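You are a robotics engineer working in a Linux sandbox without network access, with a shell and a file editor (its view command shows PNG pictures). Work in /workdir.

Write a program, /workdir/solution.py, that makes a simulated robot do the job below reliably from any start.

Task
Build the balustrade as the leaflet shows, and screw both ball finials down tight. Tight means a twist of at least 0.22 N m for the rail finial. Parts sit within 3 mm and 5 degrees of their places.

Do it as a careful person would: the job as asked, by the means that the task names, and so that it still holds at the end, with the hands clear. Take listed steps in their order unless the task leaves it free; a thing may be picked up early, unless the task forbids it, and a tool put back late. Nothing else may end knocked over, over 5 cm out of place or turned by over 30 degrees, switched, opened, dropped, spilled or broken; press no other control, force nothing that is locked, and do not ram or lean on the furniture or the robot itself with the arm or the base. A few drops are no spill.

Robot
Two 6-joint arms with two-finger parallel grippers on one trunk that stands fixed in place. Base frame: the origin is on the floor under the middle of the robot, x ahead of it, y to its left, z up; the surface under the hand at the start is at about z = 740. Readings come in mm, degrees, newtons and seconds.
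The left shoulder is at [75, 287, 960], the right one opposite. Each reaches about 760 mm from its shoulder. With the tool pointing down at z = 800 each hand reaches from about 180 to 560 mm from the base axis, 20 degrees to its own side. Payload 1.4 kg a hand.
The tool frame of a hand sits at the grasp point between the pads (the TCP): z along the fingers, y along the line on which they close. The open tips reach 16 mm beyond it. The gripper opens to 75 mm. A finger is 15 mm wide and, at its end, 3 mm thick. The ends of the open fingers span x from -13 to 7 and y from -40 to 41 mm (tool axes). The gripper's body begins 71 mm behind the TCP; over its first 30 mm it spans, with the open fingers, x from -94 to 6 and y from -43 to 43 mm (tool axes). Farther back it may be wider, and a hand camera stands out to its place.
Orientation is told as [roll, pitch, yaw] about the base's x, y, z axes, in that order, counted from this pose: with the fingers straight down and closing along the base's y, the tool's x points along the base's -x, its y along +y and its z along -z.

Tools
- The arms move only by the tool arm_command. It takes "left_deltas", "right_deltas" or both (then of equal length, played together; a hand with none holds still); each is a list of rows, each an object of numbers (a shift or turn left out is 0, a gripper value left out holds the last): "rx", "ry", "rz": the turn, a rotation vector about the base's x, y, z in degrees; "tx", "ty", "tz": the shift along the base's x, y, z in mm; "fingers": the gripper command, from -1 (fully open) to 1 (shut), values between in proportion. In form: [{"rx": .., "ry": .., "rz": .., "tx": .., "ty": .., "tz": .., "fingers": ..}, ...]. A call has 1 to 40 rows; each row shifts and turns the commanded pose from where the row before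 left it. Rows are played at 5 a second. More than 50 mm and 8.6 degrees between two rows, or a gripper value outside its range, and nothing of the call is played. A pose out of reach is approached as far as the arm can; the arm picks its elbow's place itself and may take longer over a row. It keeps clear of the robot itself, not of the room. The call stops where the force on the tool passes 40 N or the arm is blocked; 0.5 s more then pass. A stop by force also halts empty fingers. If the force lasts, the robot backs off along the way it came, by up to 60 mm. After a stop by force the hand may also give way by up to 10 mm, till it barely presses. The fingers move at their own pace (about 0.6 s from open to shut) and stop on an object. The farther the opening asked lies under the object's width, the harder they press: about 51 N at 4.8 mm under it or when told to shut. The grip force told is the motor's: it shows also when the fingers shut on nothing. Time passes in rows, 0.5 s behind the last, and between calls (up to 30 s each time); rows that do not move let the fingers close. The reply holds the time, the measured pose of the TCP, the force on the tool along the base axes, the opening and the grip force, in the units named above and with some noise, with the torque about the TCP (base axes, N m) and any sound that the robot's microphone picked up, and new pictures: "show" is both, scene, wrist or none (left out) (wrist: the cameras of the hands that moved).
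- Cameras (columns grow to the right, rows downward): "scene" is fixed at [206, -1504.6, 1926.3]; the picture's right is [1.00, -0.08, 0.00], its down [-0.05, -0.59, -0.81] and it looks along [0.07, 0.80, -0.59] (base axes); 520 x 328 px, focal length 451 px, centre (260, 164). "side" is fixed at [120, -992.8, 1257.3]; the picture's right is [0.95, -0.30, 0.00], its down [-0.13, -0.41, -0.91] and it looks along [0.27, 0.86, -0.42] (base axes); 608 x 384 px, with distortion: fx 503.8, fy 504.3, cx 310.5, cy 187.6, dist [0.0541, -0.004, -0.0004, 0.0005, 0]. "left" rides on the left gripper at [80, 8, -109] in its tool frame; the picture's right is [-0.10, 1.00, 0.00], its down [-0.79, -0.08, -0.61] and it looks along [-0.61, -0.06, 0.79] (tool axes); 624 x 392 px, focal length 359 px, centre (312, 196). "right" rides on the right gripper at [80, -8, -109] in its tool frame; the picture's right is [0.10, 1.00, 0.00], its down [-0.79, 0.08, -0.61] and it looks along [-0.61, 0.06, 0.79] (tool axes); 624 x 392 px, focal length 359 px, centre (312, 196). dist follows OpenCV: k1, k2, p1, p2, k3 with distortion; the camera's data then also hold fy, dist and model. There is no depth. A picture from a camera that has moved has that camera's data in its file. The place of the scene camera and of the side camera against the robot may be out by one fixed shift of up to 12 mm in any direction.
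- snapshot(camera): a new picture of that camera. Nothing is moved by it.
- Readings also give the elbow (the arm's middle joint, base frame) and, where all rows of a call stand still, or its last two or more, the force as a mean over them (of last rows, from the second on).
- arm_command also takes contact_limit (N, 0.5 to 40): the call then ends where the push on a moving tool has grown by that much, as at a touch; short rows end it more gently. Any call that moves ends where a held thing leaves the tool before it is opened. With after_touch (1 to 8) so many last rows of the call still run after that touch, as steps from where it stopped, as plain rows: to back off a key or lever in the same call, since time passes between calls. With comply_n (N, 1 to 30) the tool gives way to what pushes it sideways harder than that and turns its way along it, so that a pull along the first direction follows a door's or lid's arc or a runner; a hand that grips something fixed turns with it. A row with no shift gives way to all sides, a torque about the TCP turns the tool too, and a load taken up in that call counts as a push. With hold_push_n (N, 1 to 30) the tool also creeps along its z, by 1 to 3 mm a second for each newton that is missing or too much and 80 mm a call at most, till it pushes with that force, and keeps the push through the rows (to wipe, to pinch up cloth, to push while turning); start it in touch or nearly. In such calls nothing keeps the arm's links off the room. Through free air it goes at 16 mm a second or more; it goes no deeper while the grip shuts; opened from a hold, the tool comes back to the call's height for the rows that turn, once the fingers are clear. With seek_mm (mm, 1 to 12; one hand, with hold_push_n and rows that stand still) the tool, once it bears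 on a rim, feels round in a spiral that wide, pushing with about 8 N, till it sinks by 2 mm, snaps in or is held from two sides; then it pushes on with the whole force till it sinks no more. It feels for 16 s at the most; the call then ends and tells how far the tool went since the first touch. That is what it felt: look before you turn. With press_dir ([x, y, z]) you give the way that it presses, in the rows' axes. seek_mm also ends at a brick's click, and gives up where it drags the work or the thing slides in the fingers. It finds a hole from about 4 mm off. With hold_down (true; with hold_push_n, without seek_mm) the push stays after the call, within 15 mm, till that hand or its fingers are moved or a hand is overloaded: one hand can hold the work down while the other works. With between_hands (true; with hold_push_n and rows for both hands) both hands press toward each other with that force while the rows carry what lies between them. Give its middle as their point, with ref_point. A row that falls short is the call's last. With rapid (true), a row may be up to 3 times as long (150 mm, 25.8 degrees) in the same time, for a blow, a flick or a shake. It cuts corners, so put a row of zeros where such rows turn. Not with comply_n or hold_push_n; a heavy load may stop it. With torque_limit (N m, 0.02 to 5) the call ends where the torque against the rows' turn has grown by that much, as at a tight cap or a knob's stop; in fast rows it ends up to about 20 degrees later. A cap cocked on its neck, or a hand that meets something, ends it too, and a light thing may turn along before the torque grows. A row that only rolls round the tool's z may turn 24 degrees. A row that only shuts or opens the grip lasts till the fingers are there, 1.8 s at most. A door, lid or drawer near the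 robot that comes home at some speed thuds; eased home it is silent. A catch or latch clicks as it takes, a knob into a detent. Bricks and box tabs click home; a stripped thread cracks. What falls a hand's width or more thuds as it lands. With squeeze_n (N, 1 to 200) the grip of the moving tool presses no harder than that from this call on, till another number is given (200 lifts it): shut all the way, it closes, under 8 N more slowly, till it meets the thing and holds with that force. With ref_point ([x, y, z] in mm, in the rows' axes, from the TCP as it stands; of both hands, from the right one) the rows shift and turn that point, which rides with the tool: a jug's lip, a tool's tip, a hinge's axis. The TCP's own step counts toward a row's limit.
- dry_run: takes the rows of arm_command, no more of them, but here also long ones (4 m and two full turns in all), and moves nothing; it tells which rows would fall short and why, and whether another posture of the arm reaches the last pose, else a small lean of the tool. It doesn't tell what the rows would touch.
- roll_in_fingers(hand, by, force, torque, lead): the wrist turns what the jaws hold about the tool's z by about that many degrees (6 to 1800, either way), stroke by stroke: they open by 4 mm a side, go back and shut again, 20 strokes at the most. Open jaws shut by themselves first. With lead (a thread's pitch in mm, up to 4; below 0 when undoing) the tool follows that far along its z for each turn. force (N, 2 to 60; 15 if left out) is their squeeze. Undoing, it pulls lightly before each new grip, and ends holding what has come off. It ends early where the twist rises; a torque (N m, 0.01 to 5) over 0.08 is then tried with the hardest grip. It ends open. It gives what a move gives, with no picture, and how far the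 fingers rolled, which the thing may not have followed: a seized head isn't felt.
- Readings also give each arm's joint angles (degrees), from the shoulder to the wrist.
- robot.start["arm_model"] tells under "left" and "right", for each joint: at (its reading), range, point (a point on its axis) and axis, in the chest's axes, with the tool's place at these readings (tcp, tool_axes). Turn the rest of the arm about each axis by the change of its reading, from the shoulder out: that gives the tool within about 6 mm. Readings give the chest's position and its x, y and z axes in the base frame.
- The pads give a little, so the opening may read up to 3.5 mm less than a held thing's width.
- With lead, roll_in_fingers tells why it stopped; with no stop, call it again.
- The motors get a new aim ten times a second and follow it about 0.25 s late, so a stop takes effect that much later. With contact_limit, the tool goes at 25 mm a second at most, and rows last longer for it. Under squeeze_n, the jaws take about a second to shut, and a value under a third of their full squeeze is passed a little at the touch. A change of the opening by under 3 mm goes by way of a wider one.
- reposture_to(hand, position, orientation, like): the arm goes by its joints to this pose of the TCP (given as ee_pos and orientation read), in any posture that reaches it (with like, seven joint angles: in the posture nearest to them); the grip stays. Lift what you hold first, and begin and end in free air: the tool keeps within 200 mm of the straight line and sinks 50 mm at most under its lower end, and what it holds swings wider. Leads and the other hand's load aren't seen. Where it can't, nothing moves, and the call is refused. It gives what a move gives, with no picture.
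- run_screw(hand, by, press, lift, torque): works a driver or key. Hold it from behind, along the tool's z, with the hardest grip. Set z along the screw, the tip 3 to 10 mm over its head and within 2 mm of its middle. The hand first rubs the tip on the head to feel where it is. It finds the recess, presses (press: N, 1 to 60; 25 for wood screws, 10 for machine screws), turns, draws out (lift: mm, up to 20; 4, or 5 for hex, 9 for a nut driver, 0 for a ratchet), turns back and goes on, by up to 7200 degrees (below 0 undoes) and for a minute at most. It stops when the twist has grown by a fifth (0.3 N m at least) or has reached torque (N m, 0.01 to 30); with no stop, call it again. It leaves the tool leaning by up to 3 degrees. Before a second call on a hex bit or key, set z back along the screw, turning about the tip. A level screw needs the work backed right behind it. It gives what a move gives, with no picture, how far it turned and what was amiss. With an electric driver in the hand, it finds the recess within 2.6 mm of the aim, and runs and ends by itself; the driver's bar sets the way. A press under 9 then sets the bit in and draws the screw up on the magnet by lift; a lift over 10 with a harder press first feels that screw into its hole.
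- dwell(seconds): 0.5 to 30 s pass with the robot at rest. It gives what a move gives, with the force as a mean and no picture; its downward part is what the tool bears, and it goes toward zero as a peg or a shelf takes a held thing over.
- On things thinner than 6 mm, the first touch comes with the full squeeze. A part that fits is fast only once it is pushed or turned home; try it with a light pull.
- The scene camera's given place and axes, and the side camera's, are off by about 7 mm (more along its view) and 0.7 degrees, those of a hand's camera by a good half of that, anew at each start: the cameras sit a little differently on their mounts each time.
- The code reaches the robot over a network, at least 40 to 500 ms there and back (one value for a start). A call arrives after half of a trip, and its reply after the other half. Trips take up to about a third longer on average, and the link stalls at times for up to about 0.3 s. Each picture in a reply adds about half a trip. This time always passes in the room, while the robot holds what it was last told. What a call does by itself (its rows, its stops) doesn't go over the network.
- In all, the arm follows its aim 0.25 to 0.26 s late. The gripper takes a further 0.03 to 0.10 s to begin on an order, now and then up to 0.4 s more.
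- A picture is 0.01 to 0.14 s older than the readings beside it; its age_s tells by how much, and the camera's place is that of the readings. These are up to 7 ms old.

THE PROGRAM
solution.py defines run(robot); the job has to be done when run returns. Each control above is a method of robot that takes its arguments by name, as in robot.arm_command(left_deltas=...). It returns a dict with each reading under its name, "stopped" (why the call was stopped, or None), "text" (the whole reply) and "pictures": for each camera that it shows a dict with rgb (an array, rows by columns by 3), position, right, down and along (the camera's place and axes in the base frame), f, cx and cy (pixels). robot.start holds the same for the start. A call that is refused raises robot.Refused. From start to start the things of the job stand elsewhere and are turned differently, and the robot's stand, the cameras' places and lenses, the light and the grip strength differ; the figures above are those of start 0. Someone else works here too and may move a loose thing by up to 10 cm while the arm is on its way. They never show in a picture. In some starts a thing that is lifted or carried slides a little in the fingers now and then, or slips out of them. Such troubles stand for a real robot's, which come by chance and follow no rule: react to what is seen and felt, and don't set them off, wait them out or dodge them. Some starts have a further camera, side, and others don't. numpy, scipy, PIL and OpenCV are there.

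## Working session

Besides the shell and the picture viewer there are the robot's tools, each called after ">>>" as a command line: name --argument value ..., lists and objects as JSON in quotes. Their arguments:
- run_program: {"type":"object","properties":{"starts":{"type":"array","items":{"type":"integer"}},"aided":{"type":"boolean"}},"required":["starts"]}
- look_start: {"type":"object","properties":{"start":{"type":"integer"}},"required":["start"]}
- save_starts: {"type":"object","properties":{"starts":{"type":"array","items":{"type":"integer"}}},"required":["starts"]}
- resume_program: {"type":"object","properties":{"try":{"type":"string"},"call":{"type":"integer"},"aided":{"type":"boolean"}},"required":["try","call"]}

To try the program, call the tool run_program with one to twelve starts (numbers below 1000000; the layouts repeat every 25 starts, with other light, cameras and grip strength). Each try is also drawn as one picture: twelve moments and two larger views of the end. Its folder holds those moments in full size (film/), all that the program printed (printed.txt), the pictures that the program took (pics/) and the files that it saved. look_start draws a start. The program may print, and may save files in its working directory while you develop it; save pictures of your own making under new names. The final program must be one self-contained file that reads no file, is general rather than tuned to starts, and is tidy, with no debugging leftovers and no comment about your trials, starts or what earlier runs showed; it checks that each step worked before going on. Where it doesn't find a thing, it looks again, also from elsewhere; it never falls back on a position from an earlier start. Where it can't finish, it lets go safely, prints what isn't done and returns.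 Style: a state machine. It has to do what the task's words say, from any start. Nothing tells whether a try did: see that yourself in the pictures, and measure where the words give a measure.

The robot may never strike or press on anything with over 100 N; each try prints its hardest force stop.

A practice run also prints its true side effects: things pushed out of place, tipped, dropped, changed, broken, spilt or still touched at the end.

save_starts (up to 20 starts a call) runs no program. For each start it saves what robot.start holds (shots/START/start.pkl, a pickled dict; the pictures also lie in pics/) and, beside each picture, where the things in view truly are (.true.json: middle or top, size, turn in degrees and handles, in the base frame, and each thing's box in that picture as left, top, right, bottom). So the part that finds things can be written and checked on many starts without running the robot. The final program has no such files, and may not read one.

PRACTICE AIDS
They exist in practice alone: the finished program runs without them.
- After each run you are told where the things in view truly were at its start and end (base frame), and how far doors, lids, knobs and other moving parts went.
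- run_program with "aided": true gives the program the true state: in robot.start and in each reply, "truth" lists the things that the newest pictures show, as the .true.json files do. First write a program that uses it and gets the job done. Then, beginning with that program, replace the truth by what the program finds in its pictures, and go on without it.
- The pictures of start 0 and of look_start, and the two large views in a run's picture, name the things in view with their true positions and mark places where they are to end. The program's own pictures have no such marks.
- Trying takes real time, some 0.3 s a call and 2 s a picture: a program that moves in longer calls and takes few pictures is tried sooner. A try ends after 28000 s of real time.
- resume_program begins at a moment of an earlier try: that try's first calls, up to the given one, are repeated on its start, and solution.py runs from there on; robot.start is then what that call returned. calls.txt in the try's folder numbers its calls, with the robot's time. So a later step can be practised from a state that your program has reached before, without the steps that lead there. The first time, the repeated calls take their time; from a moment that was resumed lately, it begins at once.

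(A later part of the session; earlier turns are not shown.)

```bash
cd /workdir; cat src/50_eye.py src/60_chart.py
```

```text
# ---------------------------------------------------------------- finding things in a picture

SURFACES = ("other", "table", "board", "rest", "holder", "leaflet", "frame")
# What can be sighted, with the half size (mm) to which its crop is scaled. A tip is a rod's end, an eye a rail's hole.
SPANS = {"cover": 26, "sleeve": 25, "cup": 24, "bead": 21, "urn": 31, "collar": 19, "finial": 24,
         "tip": 15, "stud": 14, "shoulder": 20, "hole": 14, "eye": 21}
SHEET, SHEET_FOCAL = (368, 544), 359.4     # the finder sees each picture in stereographic projection


@dataclass(eq=False)
class Sighting:
    """A round part's middle, or a feature of a rod, the base or the rail, in the camera's axes."""
    kind: str
    ray: np.ndarray
    distance: float
    blur: float         # likely error, as a share of the thing's span
    axis: np.ndarray
    sense: float        # how surely the axis points to the part's top
    quality: float


def fold(x, n=2):
    count, rows, columns, _ = x.shape
    return x.reshape(count, rows // n, n, columns // n, n, -1).swapaxes(2, 3).reshape(count, rows // n, columns // n, -1)


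def unfold(x):
    count, rows, columns, _ = x.shape
    return x.reshape(count, rows, columns, 2, 2, -1).swapaxes(2, 3).reshape(count, 2 * rows, 2 * columns, -1)


def encode(pictures, n):
    """Log brightness and coarser hue, in cells of n x n pixels."""
    light = np.log(pictures + np.float32(12)) - np.float32(4.5)
    grey = fold(light @ np.full((3, 1), 1 / 3, np.float32), n)
    hue = fold(light) @ np.tile(np.float32([[2.5, -3], [0, 6], [-2.5, -3]]) / 4, (4, 1)) - np.float32([0.8, 0])
    return np.concatenate([3 * grey - 2.3 * grey.mean(3, keepdims=True), fold(hue, n // 2)], 3)


def softmax(x):
    odds = np.exp(x - x.max(-1, keepdims=True))
    return odds / odds.sum(-1, keepdims=True)


def sheet_grid(step):
    rows, columns = (np.arange((step - 1) / 2, size, step) - (size - 1) / 2 for size in SHEET)
    return np.stack(np.meshgrid(columns, rows), -1)


def sheet_rays(spots):
    spots = spots / (2 * SHEET_FOCAL)
    return unit(np.concatenate([2 * spots, 1 - np.sum(spots ** 2, -1, keepdims=True)], -1))


def unpack_weights(name):
    """A net's layers by name: weights (taps, inputs, outputs) and biases."""
    data, layers, at = lzma.decompress(base64.b85decode("".join(WEIGHTS[name].split()))), {}, 0
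    while at < len(data):
        label, *shape, step = struct.unpack_from("<8s3Hf", data, at)
        biases = np.frombuffer(data, np.float32, shape[2], at + 18)
        steps = np.frombuffer(data, np.int8, np.prod(shape), at + 18 + biases.nbytes)
        layers[label.decode().strip()] = steps.reshape(shape) * np.float32(step), biases
        at += 18 + biases.nbytes + steps.nbytes
    return layers


class Net:
    def __init__(self, name):
        self.layers = unpack_weights(name)

    def layer(self, name, x, stretch=1):
        weights, bias = self.layers[name]
        if len(weights) == 1:
            return x @ weights[0] + bias
        _, rows, columns, _ = x.shape
        x = np.pad(x, ((0, 0), (stretch, stretch), (stretch, stretch), (0, 0)))
        return sum((x[:, tap // 3 * stretch:, tap % 3 * stretch:][:, :rows, :columns] @ weights[tap]
                    for tap in range(9)), bias)

    def rectified(self, name, x, stretch=1):
        return self.layer(name, np.maximum(x, 0), stretch)

    def block(self, name, x, stretch=1):
        return x + self.rectified(name + "2", self.rectified(name + "1", x, stretch), stretch)


class Finder(Net):
    """For each cell of 4 x 4 pixels: what it shows, and the middle and size of the thing that it belongs to."""

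    def __call__(self, picture):
        fine = self.block("a", self.layer("stem", encode(picture[None], 4)))
        middle = self.block("b", self.layer("down1", fold(fine)))
        coarse = self.block("d", self.block("c", self.layer("down2", fold(middle))), 2)
        middle = self.block("e", middle + unfold(self.layer("up2", coarse)))
        answer = self.layer("out", self.block("f", fine + unfold(self.layer("up1", middle))))[0]
        return softmax(answer[..., :13]), 16 * answer[..., 13:15], 24 * np.exp(answer[..., 15])


class Gauge(Net):
    """For each crop of 48 x 48 pixels: kind, shift of the middle, blur, size and axis of the thing in it."""

    def __call__(self, crops):
        x = self.rectified("a", self.layer("stem", encode(crops, 2)))
        x = self.block("c", self.layer("down2", fold(self.block("b", self.rectified("down1", fold(x))))))
        x = self.block("d", self.layer("gather", fold(self.rectified("down3", fold(x)), 3)))
        x = self.layer("out", x)[:, 0, 0]
        return (softmax(x[:, :13]), 0.2 * x[:, 13:15], 0.05 * np.exp(np.clip(x[:, 15], -2, 3)), 0.2 * x[:, 16],
                0.5 * x[:, 17:23][:, [[0, 3, 4], [3, 1, 5], [4, 5, 2]]], 0.5 * x[:, 23:26])


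class Eye:
    """The finder proposes things; the gauge homes in on each, in crops that stand upright."""

    def __init__(self):
        self.finder, self.gauge = Finder("finder"), Gauge("gauge")
        rays = sheet_rays(sheet_grid(1))
        self.tangents = (rays[..., :2] / rays[..., 2:]).astype(np.float32)

    def candidates(self, view):
        """Rays and angular sizes of likely things. The view keeps the map of surfaces."""
        source = self.tangents * np.float32(view.focal) + view.lens()[:2, 2].astype(np.float32)
        odds, shifts, sizes = self.finder(cv2.remap(view.rgb, source, None, cv2.INTER_LINEAR))
        rays = unit(np.dstack([*np.meshgrid(*(np.arange(n // 4) for n in view.rgb.shape[1::-1])),
                               np.ones(np.array(view.rgb.shape[:2]) // 4)]) @ np.linalg.inv(view.lens(4)).T)
        cells = (2 * SHEET_FOCAL * rays[..., :2] / (1 + rays[..., 2:]) + np.array(SHEET[::-1]) / 2) / 4 - 0.5
        view.surfaces = cv2.remap(odds, cells.astype(np.float32), None, cv2.INTER_LINEAR,
                                  borderMode=cv2.BORDER_REPLICATE)[..., :len(SURFACES)]
        shares = odds[..., len(SURFACES):].sum(2)
        voters = shares > 0.3
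        spots, sizes, shares = (sheet_grid(4) + shifts)[voters], sizes[voters], shares[voters]
        groups, found = cKDTree(spots).query_ball_point(spots, 2 + 0.35 * sizes), []
        free = np.ones(len(spots), bool)
        for first in np.argsort([-shares[group].sum() for group in groups]):
            group = groups[first]
            if free[first] and shares[group].sum() > 1 + sizes[first] ** 2 / 400:
                spot, size = np.average(spots[group], 0, shares[group]), np.median(sizes[group])
                free &= norm(spots - spot) > 0.7 * size
                ray = sheet_rays(spot)
                found.append((ray, size * (1 + ray[2]) / (2 * SHEET_FOCAL)))
        return found[:40]

    def measure(self, view, rays, sizes, up, mirror):
        """One pass of the gauge; all that it tells is turned into the camera's axes."""
        right = unit(np.cross(1e-4 * EX - up, rays))
        frames = np.stack([mirror * right, np.cross(rays, right), rays], 2)
        crops = []
        for frame, pitch in zip(frames, sizes / 34):
            warp = view.lens() @ frame @ [[pitch, 0, -47.5 * pitch], [0, pitch, -47.5 * pitch], [0, 0, 1]]
            crop = cv2.warpPerspective(view.rgb, warp, (96, 96), flags=cv2.WARP_INVERSE_MAP | cv2.INTER_LINEAR)
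            crops.append(cv2.GaussianBlur(cv2.resize(crop, (48, 48), interpolation=cv2.INTER_AREA), (3, 3), 0.4))
        odds, shifts, blurs, growth, spreads, tops = self.gauge(np.array(crops))
        rays = unit(apply(frames, np.c_[shifts * sizes[:, None], np.ones(len(rays))]))
        return rays, sizes * np.exp(np.clip(growth, -0.5, 0.5)), odds, blurs, frames @ spreads @ inverse(frames), apply(frames, tops)

    def read(self, view, up, expected=()):
        """The sightings in a view; `expected` adds candidates where things are thought to be."""
        candidates = self.candidates(view) + list(expected)
        if not candidates:
            return []
        rays, sizes = map(np.array, zip(*candidates))
        for mirror in (1, -1):
            rays, sizes, odds, *_ = self.measure(view, rays, sizes, up, mirror)
            keep = []
            for i in np.argsort(odds[:, 0]):
                if odds[i, 0] < 0.9 and all(norm(rays[keep] - rays[i]) > 0.15 * sizes[i]):
                    keep.append(i)
            if not keep:
                return []
            rays, sizes = rays[keep], sizes[keep]
        passes = [self.measure(view, rays, sizes, up, mirror) for mirror in (1, -1)]
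        found = []
        for before, ray, size, odds, blur, spread, top in zip(rays, *(np.mean(pair, 0) for pair in zip(*passes))):
            kind = list(SPANS)[odds[1:].argmax()]
            blur = np.hypot(blur, norm(ray - before) / size / 2)
            axis = np.linalg.eigh(spread)[1][:, 2]
            quality = odds[1:].max() * min(1.0, 0.07 / blur) * min(1.0, size * view.focal / 12)
            found.append(Sighting(kind, unit(ray), SPANS[kind] / size, blur,
                                  axis * np.copysign(1, axis @ top), abs(axis @ top), quality))
        found.sort(key=lambda sighting: -sighting.quality)
        return [s for i, s in enumerate(found) if s.quality > 0.3 and view.shows(s.ray, -5) and not any(
            norm(s.ray - better.ray) * s.distance < (0.6 if better.kind == s.kind else 0.2) * SPANS[s.kind]
            for better in found[:i])]


# ---------------------------------------------------------------- where things are

MARKED_BY = {kind: kind for kind in ROUND_KINDS} | {"rod": "tip", "rail": "eye"}


def standing_levels(kind):
    """Heights at which a sighted thing is found when it stands upright."""
    if kind in ROUND_KINDS:
        return [floor + SHAPES[kind].height / 2 for floor in (TABLE_Z, BOARD_Z)]
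    return [TABLE_Z + offset[2] for feature, offset in BASE_FEATURES if feature == kind][:1]


@dataclass(eq=False)
class Mark:
    """A point that is followed from picture to picture. In a hand, its place and axis count in tool axes."""
    kind: str
    carrier: Arm = None
    credit: float = 0.0
    seen: int = -1          # number of the last picture that showed it
    levelled: bool = False
    spread: np.ndarray = field(default_factory=lambda: np.zeros((3, 3)))
    top: np.ndarray = field(default_factory=lambda: np.zeros(3))

    def vote(self, axis, sense, weight):
        self.spread = 0.9 * self.spread + weight * np.outer(axis, axis)
        self.top = 0.9 * self.top + weight * sense * axis

    def axis(self):
        axis = np.linalg.eigh(self.spread)[1][:, 2]
        sense = axis @ self.top / (np.trace(self.spread) + 1e-9)
        if self.kind in ROUND_KINDS and not self.carrier and abs(axis[2]) < 0.4:    # a lying part slopes one way only
            sense += np.clip(12 * axis[2] * np.cos(np.radians(SHAPES[self.kind].lying[0])), -0.8, 0.8)
        return axis * np.copysign(1, sense)


class Chart:
    """A Kalman filter over both arms' build errors and all marks. The base is one mark: x, y and yaw."""

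    def __init__(self, arms, seats):
        self.arms, self.seats, self.marks, self.pictures = arms, seats, [], 0
        self.rough, self.started = True, 0      # whether this is a first pass, and how many marks were started
        self.matched = []                       # the known marks in the last picture, once for each feature shown
        self.seeking_base = False               # whether the base may have left the place where it was
        self.postures = {arm: np.zeros(6) for arm in arms}
        self.state = np.tile(Build.USUAL, 2)
        self.doubt = np.diag(np.tile(Build.SPREAD, 2) ** 2)
        self.rebuild()

    def slot(self, owner):
        if isinstance(owner, Arm):
            return len(Build.USUAL) * self.arms.index(owner) + np.arange(len(Build.USUAL))
        return 2 * len(Build.USUAL) + 3 * self.marks.index(owner) + np.arange(3)

    def value(self, mark):
        return self.state[self.slot(mark)]

    def place(self, mark):
        if mark.carrier is None:
            return self.value(mark)
        place, axes = mark.carrier.pose()
        return place + axes @ self.value(mark)

    def sigma(self, mark):
        return np.sqrt(np.diag(self.doubt)[self.slot(mark)])

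    def of(self, *kinds):
        """Marks outside the hands, the most trusted first."""
        return sorted((m for m in self.marks if m.kind in kinds and m.carrier is None), key=lambda m: (-m.credit, -m.seen))

    def add(self, mark, value, sigma):
        self.marks.append(mark)
        self.started += 1
        self.state, self.doubt = np.r_[self.state, value], np.pad(self.doubt, (0, 3))
        self.doubt[self.slot(mark), self.slot(mark)] = np.square(sigma)
        return mark

    def loosen(self, marks, shift, twist=(0, 0, 0), pivot=np.zeros(3)):
        """The marks may have moved as one body: by this much along each axis, and by this much about the pivot."""
        moves = [riding(self.value(mark) - pivot) for mark in marks]
        moves = np.vstack([np.vstack([move[:2] * [1, 1, 0, 0, 0, 1], np.eye(6)[5]]) if mark.kind == "base" else move
                           for mark, move in zip(marks, moves)]) * np.r_[shift, twist]
        slots = np.ravel([self.slot(mark) for mark in marks])
        self.doubt[np.ix_(slots, slots)] += moves @ moves.T

    def drop(self, *marks):
        for mark in marks:
            if mark in self.marks:
                keep = np.setdiff1d(np.arange(len(self.state)), self.slot(mark))
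                self.state, self.doubt = self.state[keep], self.doubt[np.ix_(keep, keep)]
                self.marks.remove(mark)

    def features(self):
        """All that a picture may show: (mark, kind, offset on the base)."""
        return [(mark, kind, offset) for mark in self.marks
                for kind, offset in (BASE_FEATURES if mark.kind == "base" else [(mark.kind, None)])]

    def expected(self, view):
        """Rays and angular sizes of the features that should be in the picture."""
        place, axes = view.camera()
        seen = [((Base(self.value(mark)).point(offset[0], offset[2]) if mark.kind == "base" else self.place(mark)) - place) @ axes
                for mark, _, offset in self.features()]
        return [(unit(v), SPANS[kind] / norm(v)) for v, (_, kind, _) in zip(seen, self.features())
                if view.shows(v, 0) and 50 < norm(v) < 450]

    def linearise(self, view, state, pairs):
        """Misses (across the ray, and in log distance), their slopes and their noise for (sighting, feature) pairs."""
        builds = {arm: Build(arm.build.side, state[self.slot(arm)]) for arm in view.slopes}
        eye, eye_axes = builds[view.arm].camera(view.joints, view.way)
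        hands = {arm: build.tool(arm.joints, arm.leaning()) for arm, build in builds.items() if arm.held}
        misses, slopes, noises = [], [], []
        for sighting, (mark, _, offset) in pairs:
            slot, moves = self.slot(mark), np.zeros((3, len(state)))
            point, moves[:, slot] = state[slot], np.eye(3)
            if mark.kind == "base":
                lever = about(2, point[2]) @ offset
                point, moves[:, slot[2]] = np.r_[point[:2], TABLE_Z] + lever, riding(lever)[:, 5]
            elif mark.carrier:
                hand, moves[:, slot] = hands[mark.carrier]
                point = hand + moves[:, slot] @ point
                moves[:, self.slot(mark.carrier)] = riding(point - hand) @ view.slopes[mark.carrier][0]
            moves[:, self.slot(view.arm)] -= riding(point - eye) @ view.slopes[view.arm][1]
            seen = (point - eye) @ eye_axes
            across, distance = turn_onto(sighting.ray)[:, :2].T, norm(seen)
            misses.append(np.r_[-across @ seen / distance, np.log(sighting.distance / distance)])
            slopes.append(np.vstack([across - np.outer(across @ seen, seen) / distance ** 2, seen / distance]) @ eye_axes.T @ moves / distance)
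            bearing = np.hypot(sighting.blur * SPANS[sighting.kind], 0.25) / sighting.distance
            noises.append([bearing, bearing, 0.015 + 0.8 * sighting.blur])
        return np.ravel(misses), np.vstack(slopes), np.ravel(noises) ** 2

    def pair_up(self, view, sightings):
        """The likeliest set of pairs: each match narrows down where the other things should appear."""
        pairs = [(s, feature) for s in sightings for feature in self.features() if feature[1] == s.kind]
        if not pairs:
            return []
        misses, slopes, noises = self.linearise(view, self.state, pairs)
        every = np.arange(len(pairs))

        def gains(misses, spread):
            blocks, each = spread.reshape(len(pairs), 3, -1, 3)[every, :, every], misses.reshape(-1, 3)
            surprise = np.sum(each * np.linalg.solve(blocks, each[..., None])[..., 0], 1)
            return np.where(np.abs(each).max(1) < 0.5, -0.5 * (surprise + np.linalg.slogdet(blocks + 1e-12 * np.eye(3))[1]) - 1, -1)

        def follow_from(first, misses, spread):
            chosen, total, free = [], 0.0, np.ones(len(pairs), bool)
            while (gain := gains(misses, spread)[first]) > 0 and free[first]:
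                chosen, total = chosen + [pairs[first]], total + gain
                free &= [s is not pairs[first][0] and (f[0] is not pairs[first][1][0] or f[2] is not pairs[first][1][2]) for s, f in pairs]
                rows = 3 * first + np.arange(3)
                pull = np.linalg.solve(spread[np.ix_(rows, rows)], spread[rows]).T
                misses, spread = misses - pull @ misses[rows], spread - pull @ spread[rows] + np.diag(np.isin(np.arange(len(misses)), rows))
                first = np.argmax(np.where(free, gains(misses, spread), -9))
            return total, chosen

        spread = slopes @ self.doubt @ slopes.T + 2 * np.diag(noises)
        return max((follow_from(first, misses, spread) for first in np.argsort(-gains(misses, spread))[:6]),
                   key=lambda outcome: outcome[0])[1]

    def absorb(self, view, sightings):
        """Takes in a picture: corrects builds and marks, starts new marks and discredits those that are gone."""
        self.pictures += 1
        postures = {arm: arm.joints for arm in self.arms if arm.held} | {view.arm: view.joints}
        self.age(postures)
        view.slopes = {arm: arm.build.slopes(joints) for arm, joints in postures.items()}
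        pairs = self.pair_up(view, sightings)
        place, axes = view.camera()
        for sighting in sightings:
            point = place + axes @ sighting.ray * sighting.distance
            if all(sighting is not paired for paired, _ in pairs) and self.could_be_new(sighting, point):
                mark = self.add(Mark(sighting.kind), point, 100)
                pairs.append((sighting, (mark, mark.kind, None)))
        if pairs:
            self.correct(view, pairs)
        axes = view.camera()[1]
        for sighting, (mark, _, _) in pairs:
            mark.credit, mark.seen = min(mark.credit + sighting.quality, 3.0), self.pictures
            axis = axes @ sighting.axis @ (mark.carrier.pose()[1] if mark.carrier else np.eye(3))
            mark.vote(axis, sighting.sense, sighting.quality * (0.03 / sighting.blur) ** 2)
            self.level(mark)
        self.matched = [mark for _, (mark, _, _) in pairs if mark.credit > 1]
        self.rebuild()
        self.discredit(view, sightings)
        self.find_base()

    def could_be_new(self, sighting, point):
        """Whether an unmatched sighting is clear, and lies where such a thing can be."""
        kind, slack = sighting.kind, 10 + 0.12 * sighting.distance
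        if sighting.quality < 0.5 or sighting.distance > 800 or norm(point[:2]) > 950 or point[2] < TABLE_Z - slack:
            return False
        if kind in BASE_KINDS:
            return (self.seeking_base or not self.of("base")) and abs(point[2] - standing_levels(kind)[0]) < slack
        if any(mark.carrier and mark.kind == kind and norm(self.place(mark) - point) < 45 for mark in self.marks):
            return False
        seats = [Base(self.value(mark)).point(seat.x + end, 0) for mark in self.of("base") for seat in self.seats
                 for end in ((-POST_X, POST_X) if seat.kind == "rail" else (0,)) if seat.tried and MARKED_BY[seat.kind] == kind]
        if any(norm((point - seat)[:2]) < slack for seat in seats):
            return True
        return point[2] < (TABLE_Z + ROD_TOP if kind == "tip" else BOARD_Z + 30) + slack

    def age(self, postures):
        """All drifts a little from picture to picture, and an arm's passing offsets fade as it moves."""
        for arm, joints in postures.items():
            slot, kept = self.slot(arm)[24:], 0.93 * np.exp(-np.abs(joints - self.postures[arm]).max() / 20)
            self.postures[arm] = joints
            self.state[slot] *= kept
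            self.doubt[slot] *= kept
            self.doubt[:, slot] *= kept
            self.doubt[slot, slot] += (1 - kept ** 2) * Build.SPREAD[24:] ** 2
        drifts = [[0.08, 0.08, 0.02 if mark.levelled or mark.kind == "base" else 0.08] for mark in self.marks]
        self.doubt += np.diag(np.r_[np.tile(0.008 * Build.SPREAD, 2), np.ravel(drifts)] ** 2)
        self.rebuild()

    def rebuild(self):
        for arm in self.arms:
            arm.build = Build(arm.build.side, self.state[self.slot(arm)])

    def correct(self, view, pairs):
        state = self.state
        for round_ in range(3):
            misses, slopes, noises = self.linearise(view, state, pairs)
            if round_:
                noises = noises * np.repeat(np.maximum(1, np.sum((misses ** 2 / noises).reshape(-1, 3), 1) / 5), 3)
            gain = np.linalg.solve(slopes @ self.doubt @ slopes.T + np.diag(noises), slopes @ self.doubt).T
            state = self.state + gain @ (misses + slopes @ (state - self.state))
        doubt = self.doubt - gain @ slopes @ self.doubt
        self.state, self.doubt = state, (doubt + doubt.T) / 2
        self.rebuild()

    def level(self, mark):
        """Pins an upright thing's height, once only one of its usual heights fits."""
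        if self.rough or mark.levelled or mark.carrier or (mark.kind in ROUND_KINDS and abs(mark.axis()[2]) < 0.985):
            return
        slot = self.slot(mark)[2]
        height, sigma = self.state[slot], self.sigma(mark)[2]
        fitting = [z for z in standing_levels(mark.kind) if abs(z - height) < 2.5 * sigma + 1]
        if len(fitting) == 1 and (sigma < 2 or mark.kind not in ROUND_KINDS):
            gain = self.doubt[slot] / (sigma ** 2 + 0.1)
            self.state, self.doubt = self.state + gain * (fitting[0] - height), self.doubt - np.outer(gain, self.doubt[slot])
            mark.levelled = True

    def discredit(self, view, sightings):
        """A mark loses credit where the picture shows bare furniture, or another thing, in its place."""
        place, axes = view.camera()
        for mark in self.of(*SPANS):
            point = self.value(mark)
            seen = (point - place) @ axes
            if mark.seen == self.pictures or not view.shows(seen, 15) or norm(seen) > 600:
                continue
            bare = view.bare_at(point - 10 * mark.axis() * (mark.kind in ("tip", "stud", "shoulder")))
            taken = any(norm(np.cross(seen, s.ray)) < 0.7 * SPANS[mark.kind] and s.quality > 0.7
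                        and abs(s.distance - norm(seen)) < 0.15 * norm(seen) for s in sightings)
            if self.sigma(mark).max() < 12 + 0.02 * norm(seen) and (bare or taken):
                mark.credit -= min(1.6, 350 / norm(seen)) * (1 if bare else 0.6)
                if mark.credit <= 0:
                    self.drop(mark)

    def find_base(self):
        """Joins stray holes, shoulders and studs into a base, which replaces one that is being sought."""
        strays, old = self.of(*BASE_KINDS), self.of("base")
        if len(strays) < 3 or (old and not self.seeking_base):
            return
        points = np.array([self.value(mark)[:2] for mark in strays])
        guesses = np.array([(i, offset[0]) for i, mark in enumerate(strays) for kind, offset in BASE_FEATURES if kind == mark.kind])
        index, along = guesses[:, 0].astype(int), guesses[:, 1]
        a, b = np.nonzero((along[:, None] > along) & (index[:, None] != index))
        ways = unit(points[index[a]] - points[index[b]])
        centres = (points[index[a]] + points[index[b]] - ways * (along[a] + along[b])[:, None]) / 2
        fits = norm(centres[:, None] + ways[:, None] * along[:, None] - points[index]) < 9
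        scores = fits @ [min(strays[i].credit, 1.5) for i in index] * fits[np.arange(len(a)), a]
        for mark in old:
            scores[norm(centres - self.value(mark)[:2]) > 150] = 0
        if len(a) and scores.max() > 2.6:
            best = scores.argmax()
            yaw = self.value(old[0])[2] if old else 0
            yaw += (heading(ways[best]) - yaw + 90) % 180 - 90
            sigma = 3 + 2 * min(self.sigma(strays[i]).max() for i in index[fits[best]])
            self.drop(*old, *strays)
            self.add(Mark("base", credit=3.0, seen=self.pictures), np.r_[centres[best], yaw], [sigma, sigma, 4])

    def start_over(self):
        """Keeps the estimates as first guesses only, so that pictures taken before calibration can be taken in anew."""
        self.rough = False
        self.drop(*[mark for mark in self.marks if mark.credit < 1.2])
        self.doubt = np.diag(np.r_[np.tile(Build.SPREAD, 2), np.full(3 * len(self.marks), 8.0)] ** 2)
        for mark in self.marks:
            mark.credit = 0.1
        self.rebuild()
```

```bash
cd /workdir; cat src/62_floor.py src/65_scene.py src/75_lookout.py
```

```text
# ---------------------------------------------------------------- the furniture

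@dataclass(frozen=True)
class Piece:
    """A surface as seen from above: its level, and what each of SURFACES, seen through that level, says of it."""
    level: float
    votes: tuple
    half: tuple = ()
    count: int = 0


PIECES = {"table": Piece(TABLE_Z, (-0.1, 1, -1, -1, -1, -1, -1)),
          "board": Piece(BOARD_Z, (-0.02, -2, 1, -0.5, 0, -0.2, 0), (148.5, 114), 2),
          "rest": Piece(BOARD_Z, (-0.02, -2, -1, 1, 0, -0.2, 0), (25, 120), 1),
          "holder": Piece(779.0, (-0.02, -2, -2, -1, 1, -0.2, 0), (18, 85), 1),
          "leaflet": Piece(742.0, (-0.02, -2, -2, -1, 0, 1, 0), (12, 212), 1)}     # the strip behind its lower edge


class Floor:
    """The bench from above: for each surface, how well the pictures agree that it lies in each cell."""

    CELL, SHEET = 4.0, 540
    GRID = np.dstack(np.meshgrid(np.arange(-160, 1000, CELL), np.arange(-900, 900, CELL))).astype(np.float32)

    def __init__(self):
        self.tallies = {surface: np.zeros((2,) + self.GRID.shape[:2], np.float32) for surface in PIECES}
        self.searched = np.zeros(self.GRID.shape[:2], bool)     # seen to be bare since a part went missing

    def absorb(self, view):
        place, axes = view.camera()
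        x, y = np.moveaxis(self.GRID - place[:2].astype(np.float32), -1, 0)
        nearness = 200 ** 2 / (x * x + y * y + float(place[2] - BOARD_Z) ** 2 + 150 ** 2)
        nearness *= x * float(axes[0, 2]) + y * float(axes[1, 2]) + float((BOARD_Z - place[2]) * axes[2, 2]) > 40

        def from_above(picture, level):
            warp = view.lens(4) @ axes.T @ np.c_[self.CELL * EX, self.CELL * EY, np.r_[self.GRID[0, 0], level] - place]
            return cv2.warpPerspective(picture, warp, x.shape[::-1], flags=cv2.WARP_INVERSE_MAP | cv2.INTER_LINEAR)

        for surface, piece in PIECES.items():
            votes = nearness * from_above(view.surfaces @ np.float32(piece.votes), piece.level)
            self.tallies[surface] = self.tallies[surface] / (1 + 0.4 * np.abs(votes)) + [votes, np.abs(votes)]
        self.searched |= (from_above(view.bareness(), BOARD_Z - 5) > 0.7) & (nearness > 0.12)

    def evidence(self, surface):
        return self.tallies[surface][0] / (self.tallies[surface][1] + 0.03)

    def fit(self, surface):
        """The poses (x, y, yaw) at which such pieces best fill their places, with bare bench before and beside them."""
        piece, evidence, poses = PIECES[surface], self.evidence(surface), []
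        size = np.round(2 * np.array(piece.half) / self.CELL).astype(int)
        middle = np.array(evidence.shape[::-1]) / 2

        def best_at(yaw):
            axes = about(2, yaw)[:2, :2]
            warp = np.c_[axes, middle - axes @ np.full(2, self.SHEET / 2)]
            sheet = cv2.warpAffine(evidence, warp, (self.SHEET,) * 2, flags=cv2.WARP_INVERSE_MAP | cv2.INTER_LINEAR)
            inner = cv2.boxFilter(sheet, -1, size, anchor=(0, 0), normalize=False)
            outer = cv2.boxFilter(sheet, -1, size + [4, 8], anchor=(4, 4), normalize=False)
            shown = cv2.boxFilter(np.maximum(sheet, 0), -1, size, anchor=(0, 0)) > 0.04
            _, score, _, corner = cv2.minMaxLoc(np.where(shown, 2 * inner - outer, -np.inf))
            return score, *(self.GRID[0, 0] + self.CELL * (warp @ np.r_[corner + (size - 1) / 2, 1])), yaw

        for _ in range(piece.count):
            best = max(map(best_at, np.arange(-60, 120, 4.0)))
            for step in (2, 1, 0.5):
                best = max(best, best_at(best[3] - step), best_at(best[3] + step))
            if best[0] > -size.prod():
                poses.append(np.array(best[1:]))
                evidence[(np.abs((self.GRID - best[1:3]) @ about(2, best[3])[:2, :2]) < piece.half).all(-1)] = -1
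        return poses

    def bare_spots(self):
        """Points of the table and the boards with bare surface all around."""
        spots = []
        for surface in ("table", "board"):
            bare = cv2.erode((self.evidence(surface) > 0.5).astype(np.uint8), np.ones((15, 15)))[::5, ::5] > 0
            spots.append(np.c_[self.GRID[::5, ::5][bare], np.full(bare.sum(), PIECES[surface].level)])
        return np.vstack(spots)

    def hiding_places(self):
        """Points on or beside the known bench where a part could still lie unseen."""
        bench = np.maximum(self.evidence("table"), self.evidence("board")) > 0.5
        near = cv2.blur(bench.astype(np.float32), (61, 61)) > 0.2
        unseen = cv2.erode((near & ~self.searched).astype(np.uint8), np.ones((3, 3)))[::2, ::2] > 0
        return np.c_[self.GRID[::2, ::2][unseen], np.full(unseen.sum(), BOARD_Z + 10)]

    def give_up_around(self, point):
        self.searched |= norm(self.GRID - point[:2]) < 90


def furniture(surface, pose):
    """The solids of a piece at a pose, with some allowance for the pose's error."""
    axes, foot = about(2, pose[2]), np.r_[pose[:2], TABLE_Z]
    boxes = {"board": [([0, 0, 7.5], (151, 116.5, 7.5), 0)],
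             "rest": [([0, 0, 6], (28, 135, 6.5), 0)] + [([0, y, 11], (28, 28, 11), 0) for y in (-90, 90)],
             "holder": [([0, 0, 27], (20, 88, 12), 0)],
             "leaflet": [([67, 0, 132], (156, 245, 8), 61.5), ([155, 0, 65], (85, 245, 65), 0)]}[surface]
    return [Solid(foot + axes @ centre, half, 0, axes @ about(1, -slope)) for centre, half, slope in boxes]


# ---------------------------------------------------------------- what is known of the bench

TABLE = Solid(np.array([400.0, 0, TABLE_Z - 50]), (1400, 1400, 50))
SHOULDERS = np.array([[60.0, 300], [60, -300]])


def reach_to(points):
    """Distance over the bench from each of the two shoulders."""
    return norm(np.asarray(points)[..., None, :2] - SHOULDERS)


def squared_up(axis):
    """An axis that is as good as upright, made upright."""
    return UP * np.sign(axis[2]) if abs(axis[2]) > 0.99 else axis


class Scene:
    """Reads the chart's marks as the base and the parts, and keeps track of the furniture and the filled seats."""

    def __init__(self, arms):
        self.arms, self.seats, self.furniture = arms, leaflet_seats(), {}
        self.eye, self.floor, self.chart = Eye(), Floor(), Chart(arms, self.seats)

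    def sightings(self, view):
        return self.eye.read(view, view.camera()[1][2], self.chart.expected(view))

    def absorb(self, view):
        self.chart.absorb(view, self.sightings(view))
        self.floor.absorb(view)
        return view

    def calibrate(self, views):
        """Takes in the first pictures: roughly in several orders, then once more from the most consistent outcome."""
        shots, charts = [(view, self.sightings(view)) for view in views], []
        for _ in range(3):
            charts.append(Chart(self.arms, self.seats))
            for i in RANDOM.permutation(len(shots)):
                charts[-1].absorb(*shots[i])
        self.chart = min(charts, key=lambda chart: chart.started)
        self.chart.start_over()
        for view in views:
            self.absorb(view)

    def fit_furniture(self):
        self.furniture = {surface: [solid for pose in self.floor.fit(surface) for solid in furniture(surface, pose)]
                          for surface, piece in PIECES.items() if piece.count}

    def fresh(self, marks):
        """Whether the last picture showed any of these marks."""
        return any(mark.seen == self.chart.pictures for mark in marks)

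    @property
    def base(self):
        return next((Base(self.chart.value(mark)) for mark in self.chart.of("base")), None)

    def on_axis(self, point, xs=(-POST_X, -HOLE_X, 0, HOLE_X, POST_X)):
        """Whether a point lies over the base, on the line of a post or a rod."""
        base = self.base
        return bool(base) and point[2] > TABLE_Z + BEAM_TOP and any(norm((point - base.point(x, 0))[:2]) < 10 for x in xs)

    def base_marks(self):
        """The base and all that sits on it."""
        return self.chart.of("base") + [mark for mark in self.chart.of(*SPANS) if self.on_axis(self.chart.value(mark))]

    def base_shown(self):
        """How many features of the base, and of what sits on it, the last picture showed."""
        marks = self.base_marks()
        return sum(mark in marks for mark in self.chart.matched)

    def loosen_base(self, amount):
        """Allows for the base having slid, with all that sits on it."""
        self.chart.loosen(self.base_marks(), amount * FLAT, amount / 2 * UP, self.base.point(0, 0))

    def move_base(self, pose):
        """Takes the base to stand at a new pose; what sits on it will be seen anew."""
        mark, *riders = self.base_marks()
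        self.chart.drop(*riders)
        self.chart.state[self.chart.slot(mark)] = pose

    def on_line(self, seat, height):
        """A seat's part with its middle at this height; the line follows a rod that leans in its hole."""
        part = replace(self.base.seated(seat), centre=self.base.point(seat.x, height))
        rod = self.occupant(replace(seat, kind="rod")) if seat.top == ROD_TOP else None
        if rod:
            lean = self.chart.value(rod.marks[0]) - self.base.point(seat.x, 0)
            part.centre += lean * FLAT * min(1.0, (height - BEAM_TOP) / (seat.entry - BEAM_TOP))
        return part

    def open_seats(self, kind=None):
        return [seat for seat in self.seats if not seat.filled and kind in (None, seat.kind)]

    def occupant(self, seat):
        """The best-seen part of the seat's kind on the seat's line, at whatever height."""
        return next((part for part in self.parts(seat.kind) if part.tilt < 20 and self.on_axis(part.centre, [seat.x])), None)

    def parts(self, kind):
        """The parts of a kind outside the hands, the most trusted first."""
        value, parts = self.chart.value, []
        marks = self.chart.of(MARKED_BY[kind])
        while marks:
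            mark = marks.pop(0)
            if kind in ROUND_KINDS:
                axis = UP * np.sign(mark.axis()[2]) if mark.levelled else squared_up(mark.axis())
                axis = -axis if SHAPES[kind].reversible and axis[2] < 0 else axis
                parts.append(Part(kind, value(mark), turn_onto(axis), (mark,)))
                continue
            length, inward = (SHAPES["rod"].height, -mark.axis()) if kind == "rod" else (2 * POST_X, mark.axis())
            mate = next((other for other in marks if abs(norm(value(other) - value(mark)) - length) < 10
                         and angle_between(value(other) - value(mark), inward) < 30), None)
            if mate:
                marks.remove(mate)
                ends = sorted((mark, mate), key=lambda end: -value(end)[2])
                along, middle = unit(value(ends[1]) - value(ends[0])), (value(mark) + value(mate)) / 2
                if kind == "rod":
                    parts.append(Part(kind, middle, turn_onto(-along), tuple(ends)))
                else:
                    axes = about(2, heading(along)) @ about(1, angle_between(along, UP) - 90)
                    parts.append(Part(kind, middle - SHAPES[kind].height / 2 * axes[:, 2], axes, tuple(ends)))
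            elif kind == "rod":
                axis = UP if value(mark)[2] > TABLE_Z + 168 else -inward
                parts.append(Part(kind, value(mark) - length / 2 * axis, turn_onto(axis), (mark,)))
        return parts

    def loose(self, kind):
        """The parts of a kind that still wait for a seat; one that hangs over its seat is among them."""
        seats = self.open_seats(kind)
        parts = [part for part in self.parts(kind) if max(mark.credit for mark in part.marks) > 0.45 and (
            not self.on_axis(part.centre) or self.on_axis(part.centre, [seat.x for seat in seats if seat.tried]))]
        return parts[:len(seats) - sum(bool(arm.held) and arm.held.kind == kind for arm in self.arms)]

    def next_seat(self):
        """The next in the leaflet's order; within a step, the farthest comes first."""
        return min(self.open_seats(), key=lambda seat: (seat.step, -round(self.base.point(seat.x, 0)[0] / 50)))

    def missing(self):
        """The kinds of which not every part is accounted for."""
        held = [arm.held.kind for arm in self.arms if arm.held]
        return [kind for kind in SHAPES if len(self.loose(kind)) + held.count(kind) < len(self.open_seats(kind))]

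    def floors(self):
        """What parts rest on."""
        return ([TABLE] + sum((self.furniture.get(surface, []) for surface in ("board", "rest", "holder")), [])
                + (self.base.footing() if self.base else []))

    def fixtures(self):
        base = self.base
        return self.furniture.get("leaflet", []) + (
            base.posts() + [base.seated(seat).solid() for seat in self.seats if seat.filled] if base else [])

    def things(self, without=()):
        """What stands in the way, but for the part with these marks."""
        return self.fixtures() + [part.solid() for kind in SHAPES for part in self.loose(kind)
                                  if not set(part.marks) & set(without)]

    def solids(self, without=()):
        return self.floors() + self.things(without)

    def refreshed(self, part):
        """The part where its marks now are, turned no more than they demand."""
        if any(mark not in self.chart.marks for mark in part.marks):
            raise Trouble(f"the {part.kind} is no longer where it was")
        new = np.array([self.chart.value(mark) for mark in part.marks])
        old = np.array([min((point for _, point, _ in part.landmarks()), key=lambda point: norm(point - place)) for place in new])
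        correction = turn_onto(new[1] - new[0], old[1] - old[0]) if len(new) == 2 else np.eye(3)
        return replace(part, centre=new.mean(0) + correction @ (part.centre - old.mean(0)), axes=correction @ part.axes)

    def marked(self, part, carrier, sigma, credit):
        """The part with new marks in place of its old ones."""
        self.chart.drop(*part.marks)
        marks, buried = [], part.kind == "rod" and not carrier and part.tilt < 20
        for kind, point, axis in part.landmarks()[:1 if buried else 2]:
            marks.append(self.chart.add(Mark(kind, carrier, credit), point, sigma))
            marks[-1].vote(axis, 1.0, 0.3)
        return replace(part, marks=tuple(marks))

    def take_up(self, arm, part):
        """Notes that a part is now in the hand, where the pads have centred and squared it."""
        place, axes = arm.pose()
        held = axes.T @ part.axes
        held = replace(part, centre=(part.centre - place) @ axes * [1, 0, 1], axes=turn_onto(EY, held[:, 1]) @ held)
        arm.held = self.marked(held, arm, 0.3, 1.0)
        self.allow_sliding(arm, 1.0)

    def allow_sliding(self, arm, amount):
        self.chart.loosen(arm.held.marks, amount * np.array([0.7, 0.1, 0.7]), [0.3, amount, 0.3], 5 * UP)

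    def let_go(self, arm, lands=None):
        """Notes that the hand is empty, and where its part should have come to rest."""
        self.chart.drop(*arm.held.marks)
        arm.held, arm.weight = None, 0.0
        return lands and self.marked(replace(lands, marks=()), None, 2.0, 0.5)


# ---------------------------------------------------------------- looking round

PARKED = np.array([70.0, -10, -10, -20, 0, 0])
SURVEY = np.array([[40.0, -10, 15, -10, 5, 0], [25, 0, 20, -25, -40, 105], [-10, 10, 5, -20, -30, 85], [0, 0, 5, -15, 5, 10],
                   [-65, 0, 20, -15, 40, -95], [-30, -5, 25, -35, 45, -100], [-10, 25, -25, -15, 0, -105],
                   [20, 20, -15, -10, 20, -105], [20, 30, -20, -10, 40, -80]])
# The space that things on the bench may fill, as long as nothing is known of them.
UNSEEN = [Solid(np.array([400.0, 0, 850]), (700, 1200, 105)), Solid(np.array([820.0, 0, 900]), (400, 1200, 110))]
PICTURE_SPOTS = ((-0.4, -0.22), (0, -0.28), (0.4, -0.22))     # clear of the fingers


def mirrored(joints, arm):
    return joints * np.where([1, 0, 0, 0, 1, 1], arm.build.side, 1)


def is_parked(arm):
    return np.abs(arm.goal - mirrored(PARKED, arm)).max() < 1


class Lookout:
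    """Takes the hand cameras to where they see what is asked."""

    def __init__(self, scene):
        self.scene, self.arms = scene, scene.arms

    def look(self, arm):
        return self.scene.absorb(arm.picture())

    def park(self, arm, solids=None):
        if not is_parked(arm):
            arm.travel(mirrored(PARKED, arm), solids or self.scene.solids())

    def engage(self, arm):
        """Gets the other arm out of this one's way, unless it holds a part."""
        if not arm.other.held:
            self.park(arm.other)
        return arm

    def survey(self):
        views = []
        for arm in self.arms:
            self.park(arm, UNSEEN)
        for arm in self.arms:
            for joints in mirrored(SURVEY, arm):
                with suppress(Trouble):
                    arm.travel(joints, UNSEEN, 15, gap=0, rest=1)
                    views.append(arm.picture())
            self.park(arm, UNSEEN)
        self.scene.calibrate(views)
        self.scene.fit_furniture()

    def inspect(self, point, slope=65, distances=(170, 230), across=0 * UP):
        """A picture of a point by a free hand, from about this slope and, if that can be, across this direction."""
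        solids = self.scene.solids() + ([] if self.scene.base else UNSEEN)
        parked = np.array([is_parked(arm) for arm in self.arms])
        for index in np.argsort(reach_to(point) + 120 * parked + RANDOM.normal(0, 25, 2)):
            arm = self.arms[index]
            if arm.held:
                continue
            self.engage(arm)
            for farther in (1, 1.6):
                joints, eyes = arm.viewpoints(point, farther * np.array(distances), PICTURE_SPOTS, solids)
                if len(joints):
                    costs = (np.abs(joints - arm.goal).max(1) / 70 + self.hindrance(arm, point, eyes, slope, across)
                             + RANDOM.exponential(0.4, len(joints)))
                    for best in np.argsort(costs)[:3]:
                        with suppress(NoWay):
                            arm.travel(joints[best], solids, gap=0, rest=1)
                            return self.look(arm)
        raise NoWay("no camera can be brought to look there")

    def hindrance(self, arm, point, eyes, slope, across):
        sights = unit(eyes - point)
        lines = np.linspace(point + 45 * sights, eyes, 16, axis=1)
        lines = np.concatenate([lines, np.full(lines.shape[:2] + (1,), 4.0)], -1)
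        hidden = np.minimum(clearance(lines, self.scene.things() + ROBOT_BODY), arm.room_from_other(lines)) < 2
        return (4 * hidden + np.abs(90 - angle_between(sights, UP) - slope) / 15
                + 2.5 * (unit(sights * FLAT) @ unit(across * FLAT)) ** 2 + norm(eyes - point) / 150)

    def search(self, hint):
        """Looks at the place nearest to the hint where a part could lie unseen; False if there is none left."""
        places = self.scene.floor.hiding_places()
        places = places[reach_to(places).min(1) < 720]
        known = self.scene.things() + ROBOT_BODY + (self.scene.base.footing() if self.scene.base else [])
        places = places[clearance(np.c_[places, np.zeros(len(places))][:, None], known, 30) > 22]
        if not len(places):
            return False
        place = places[norm((places - hint) * FLAT).argmin()]
        with suppress(NoWay):
            self.inspect(place, 70, (260, 330))
        self.scene.floor.give_up_around(place)
        return True
```

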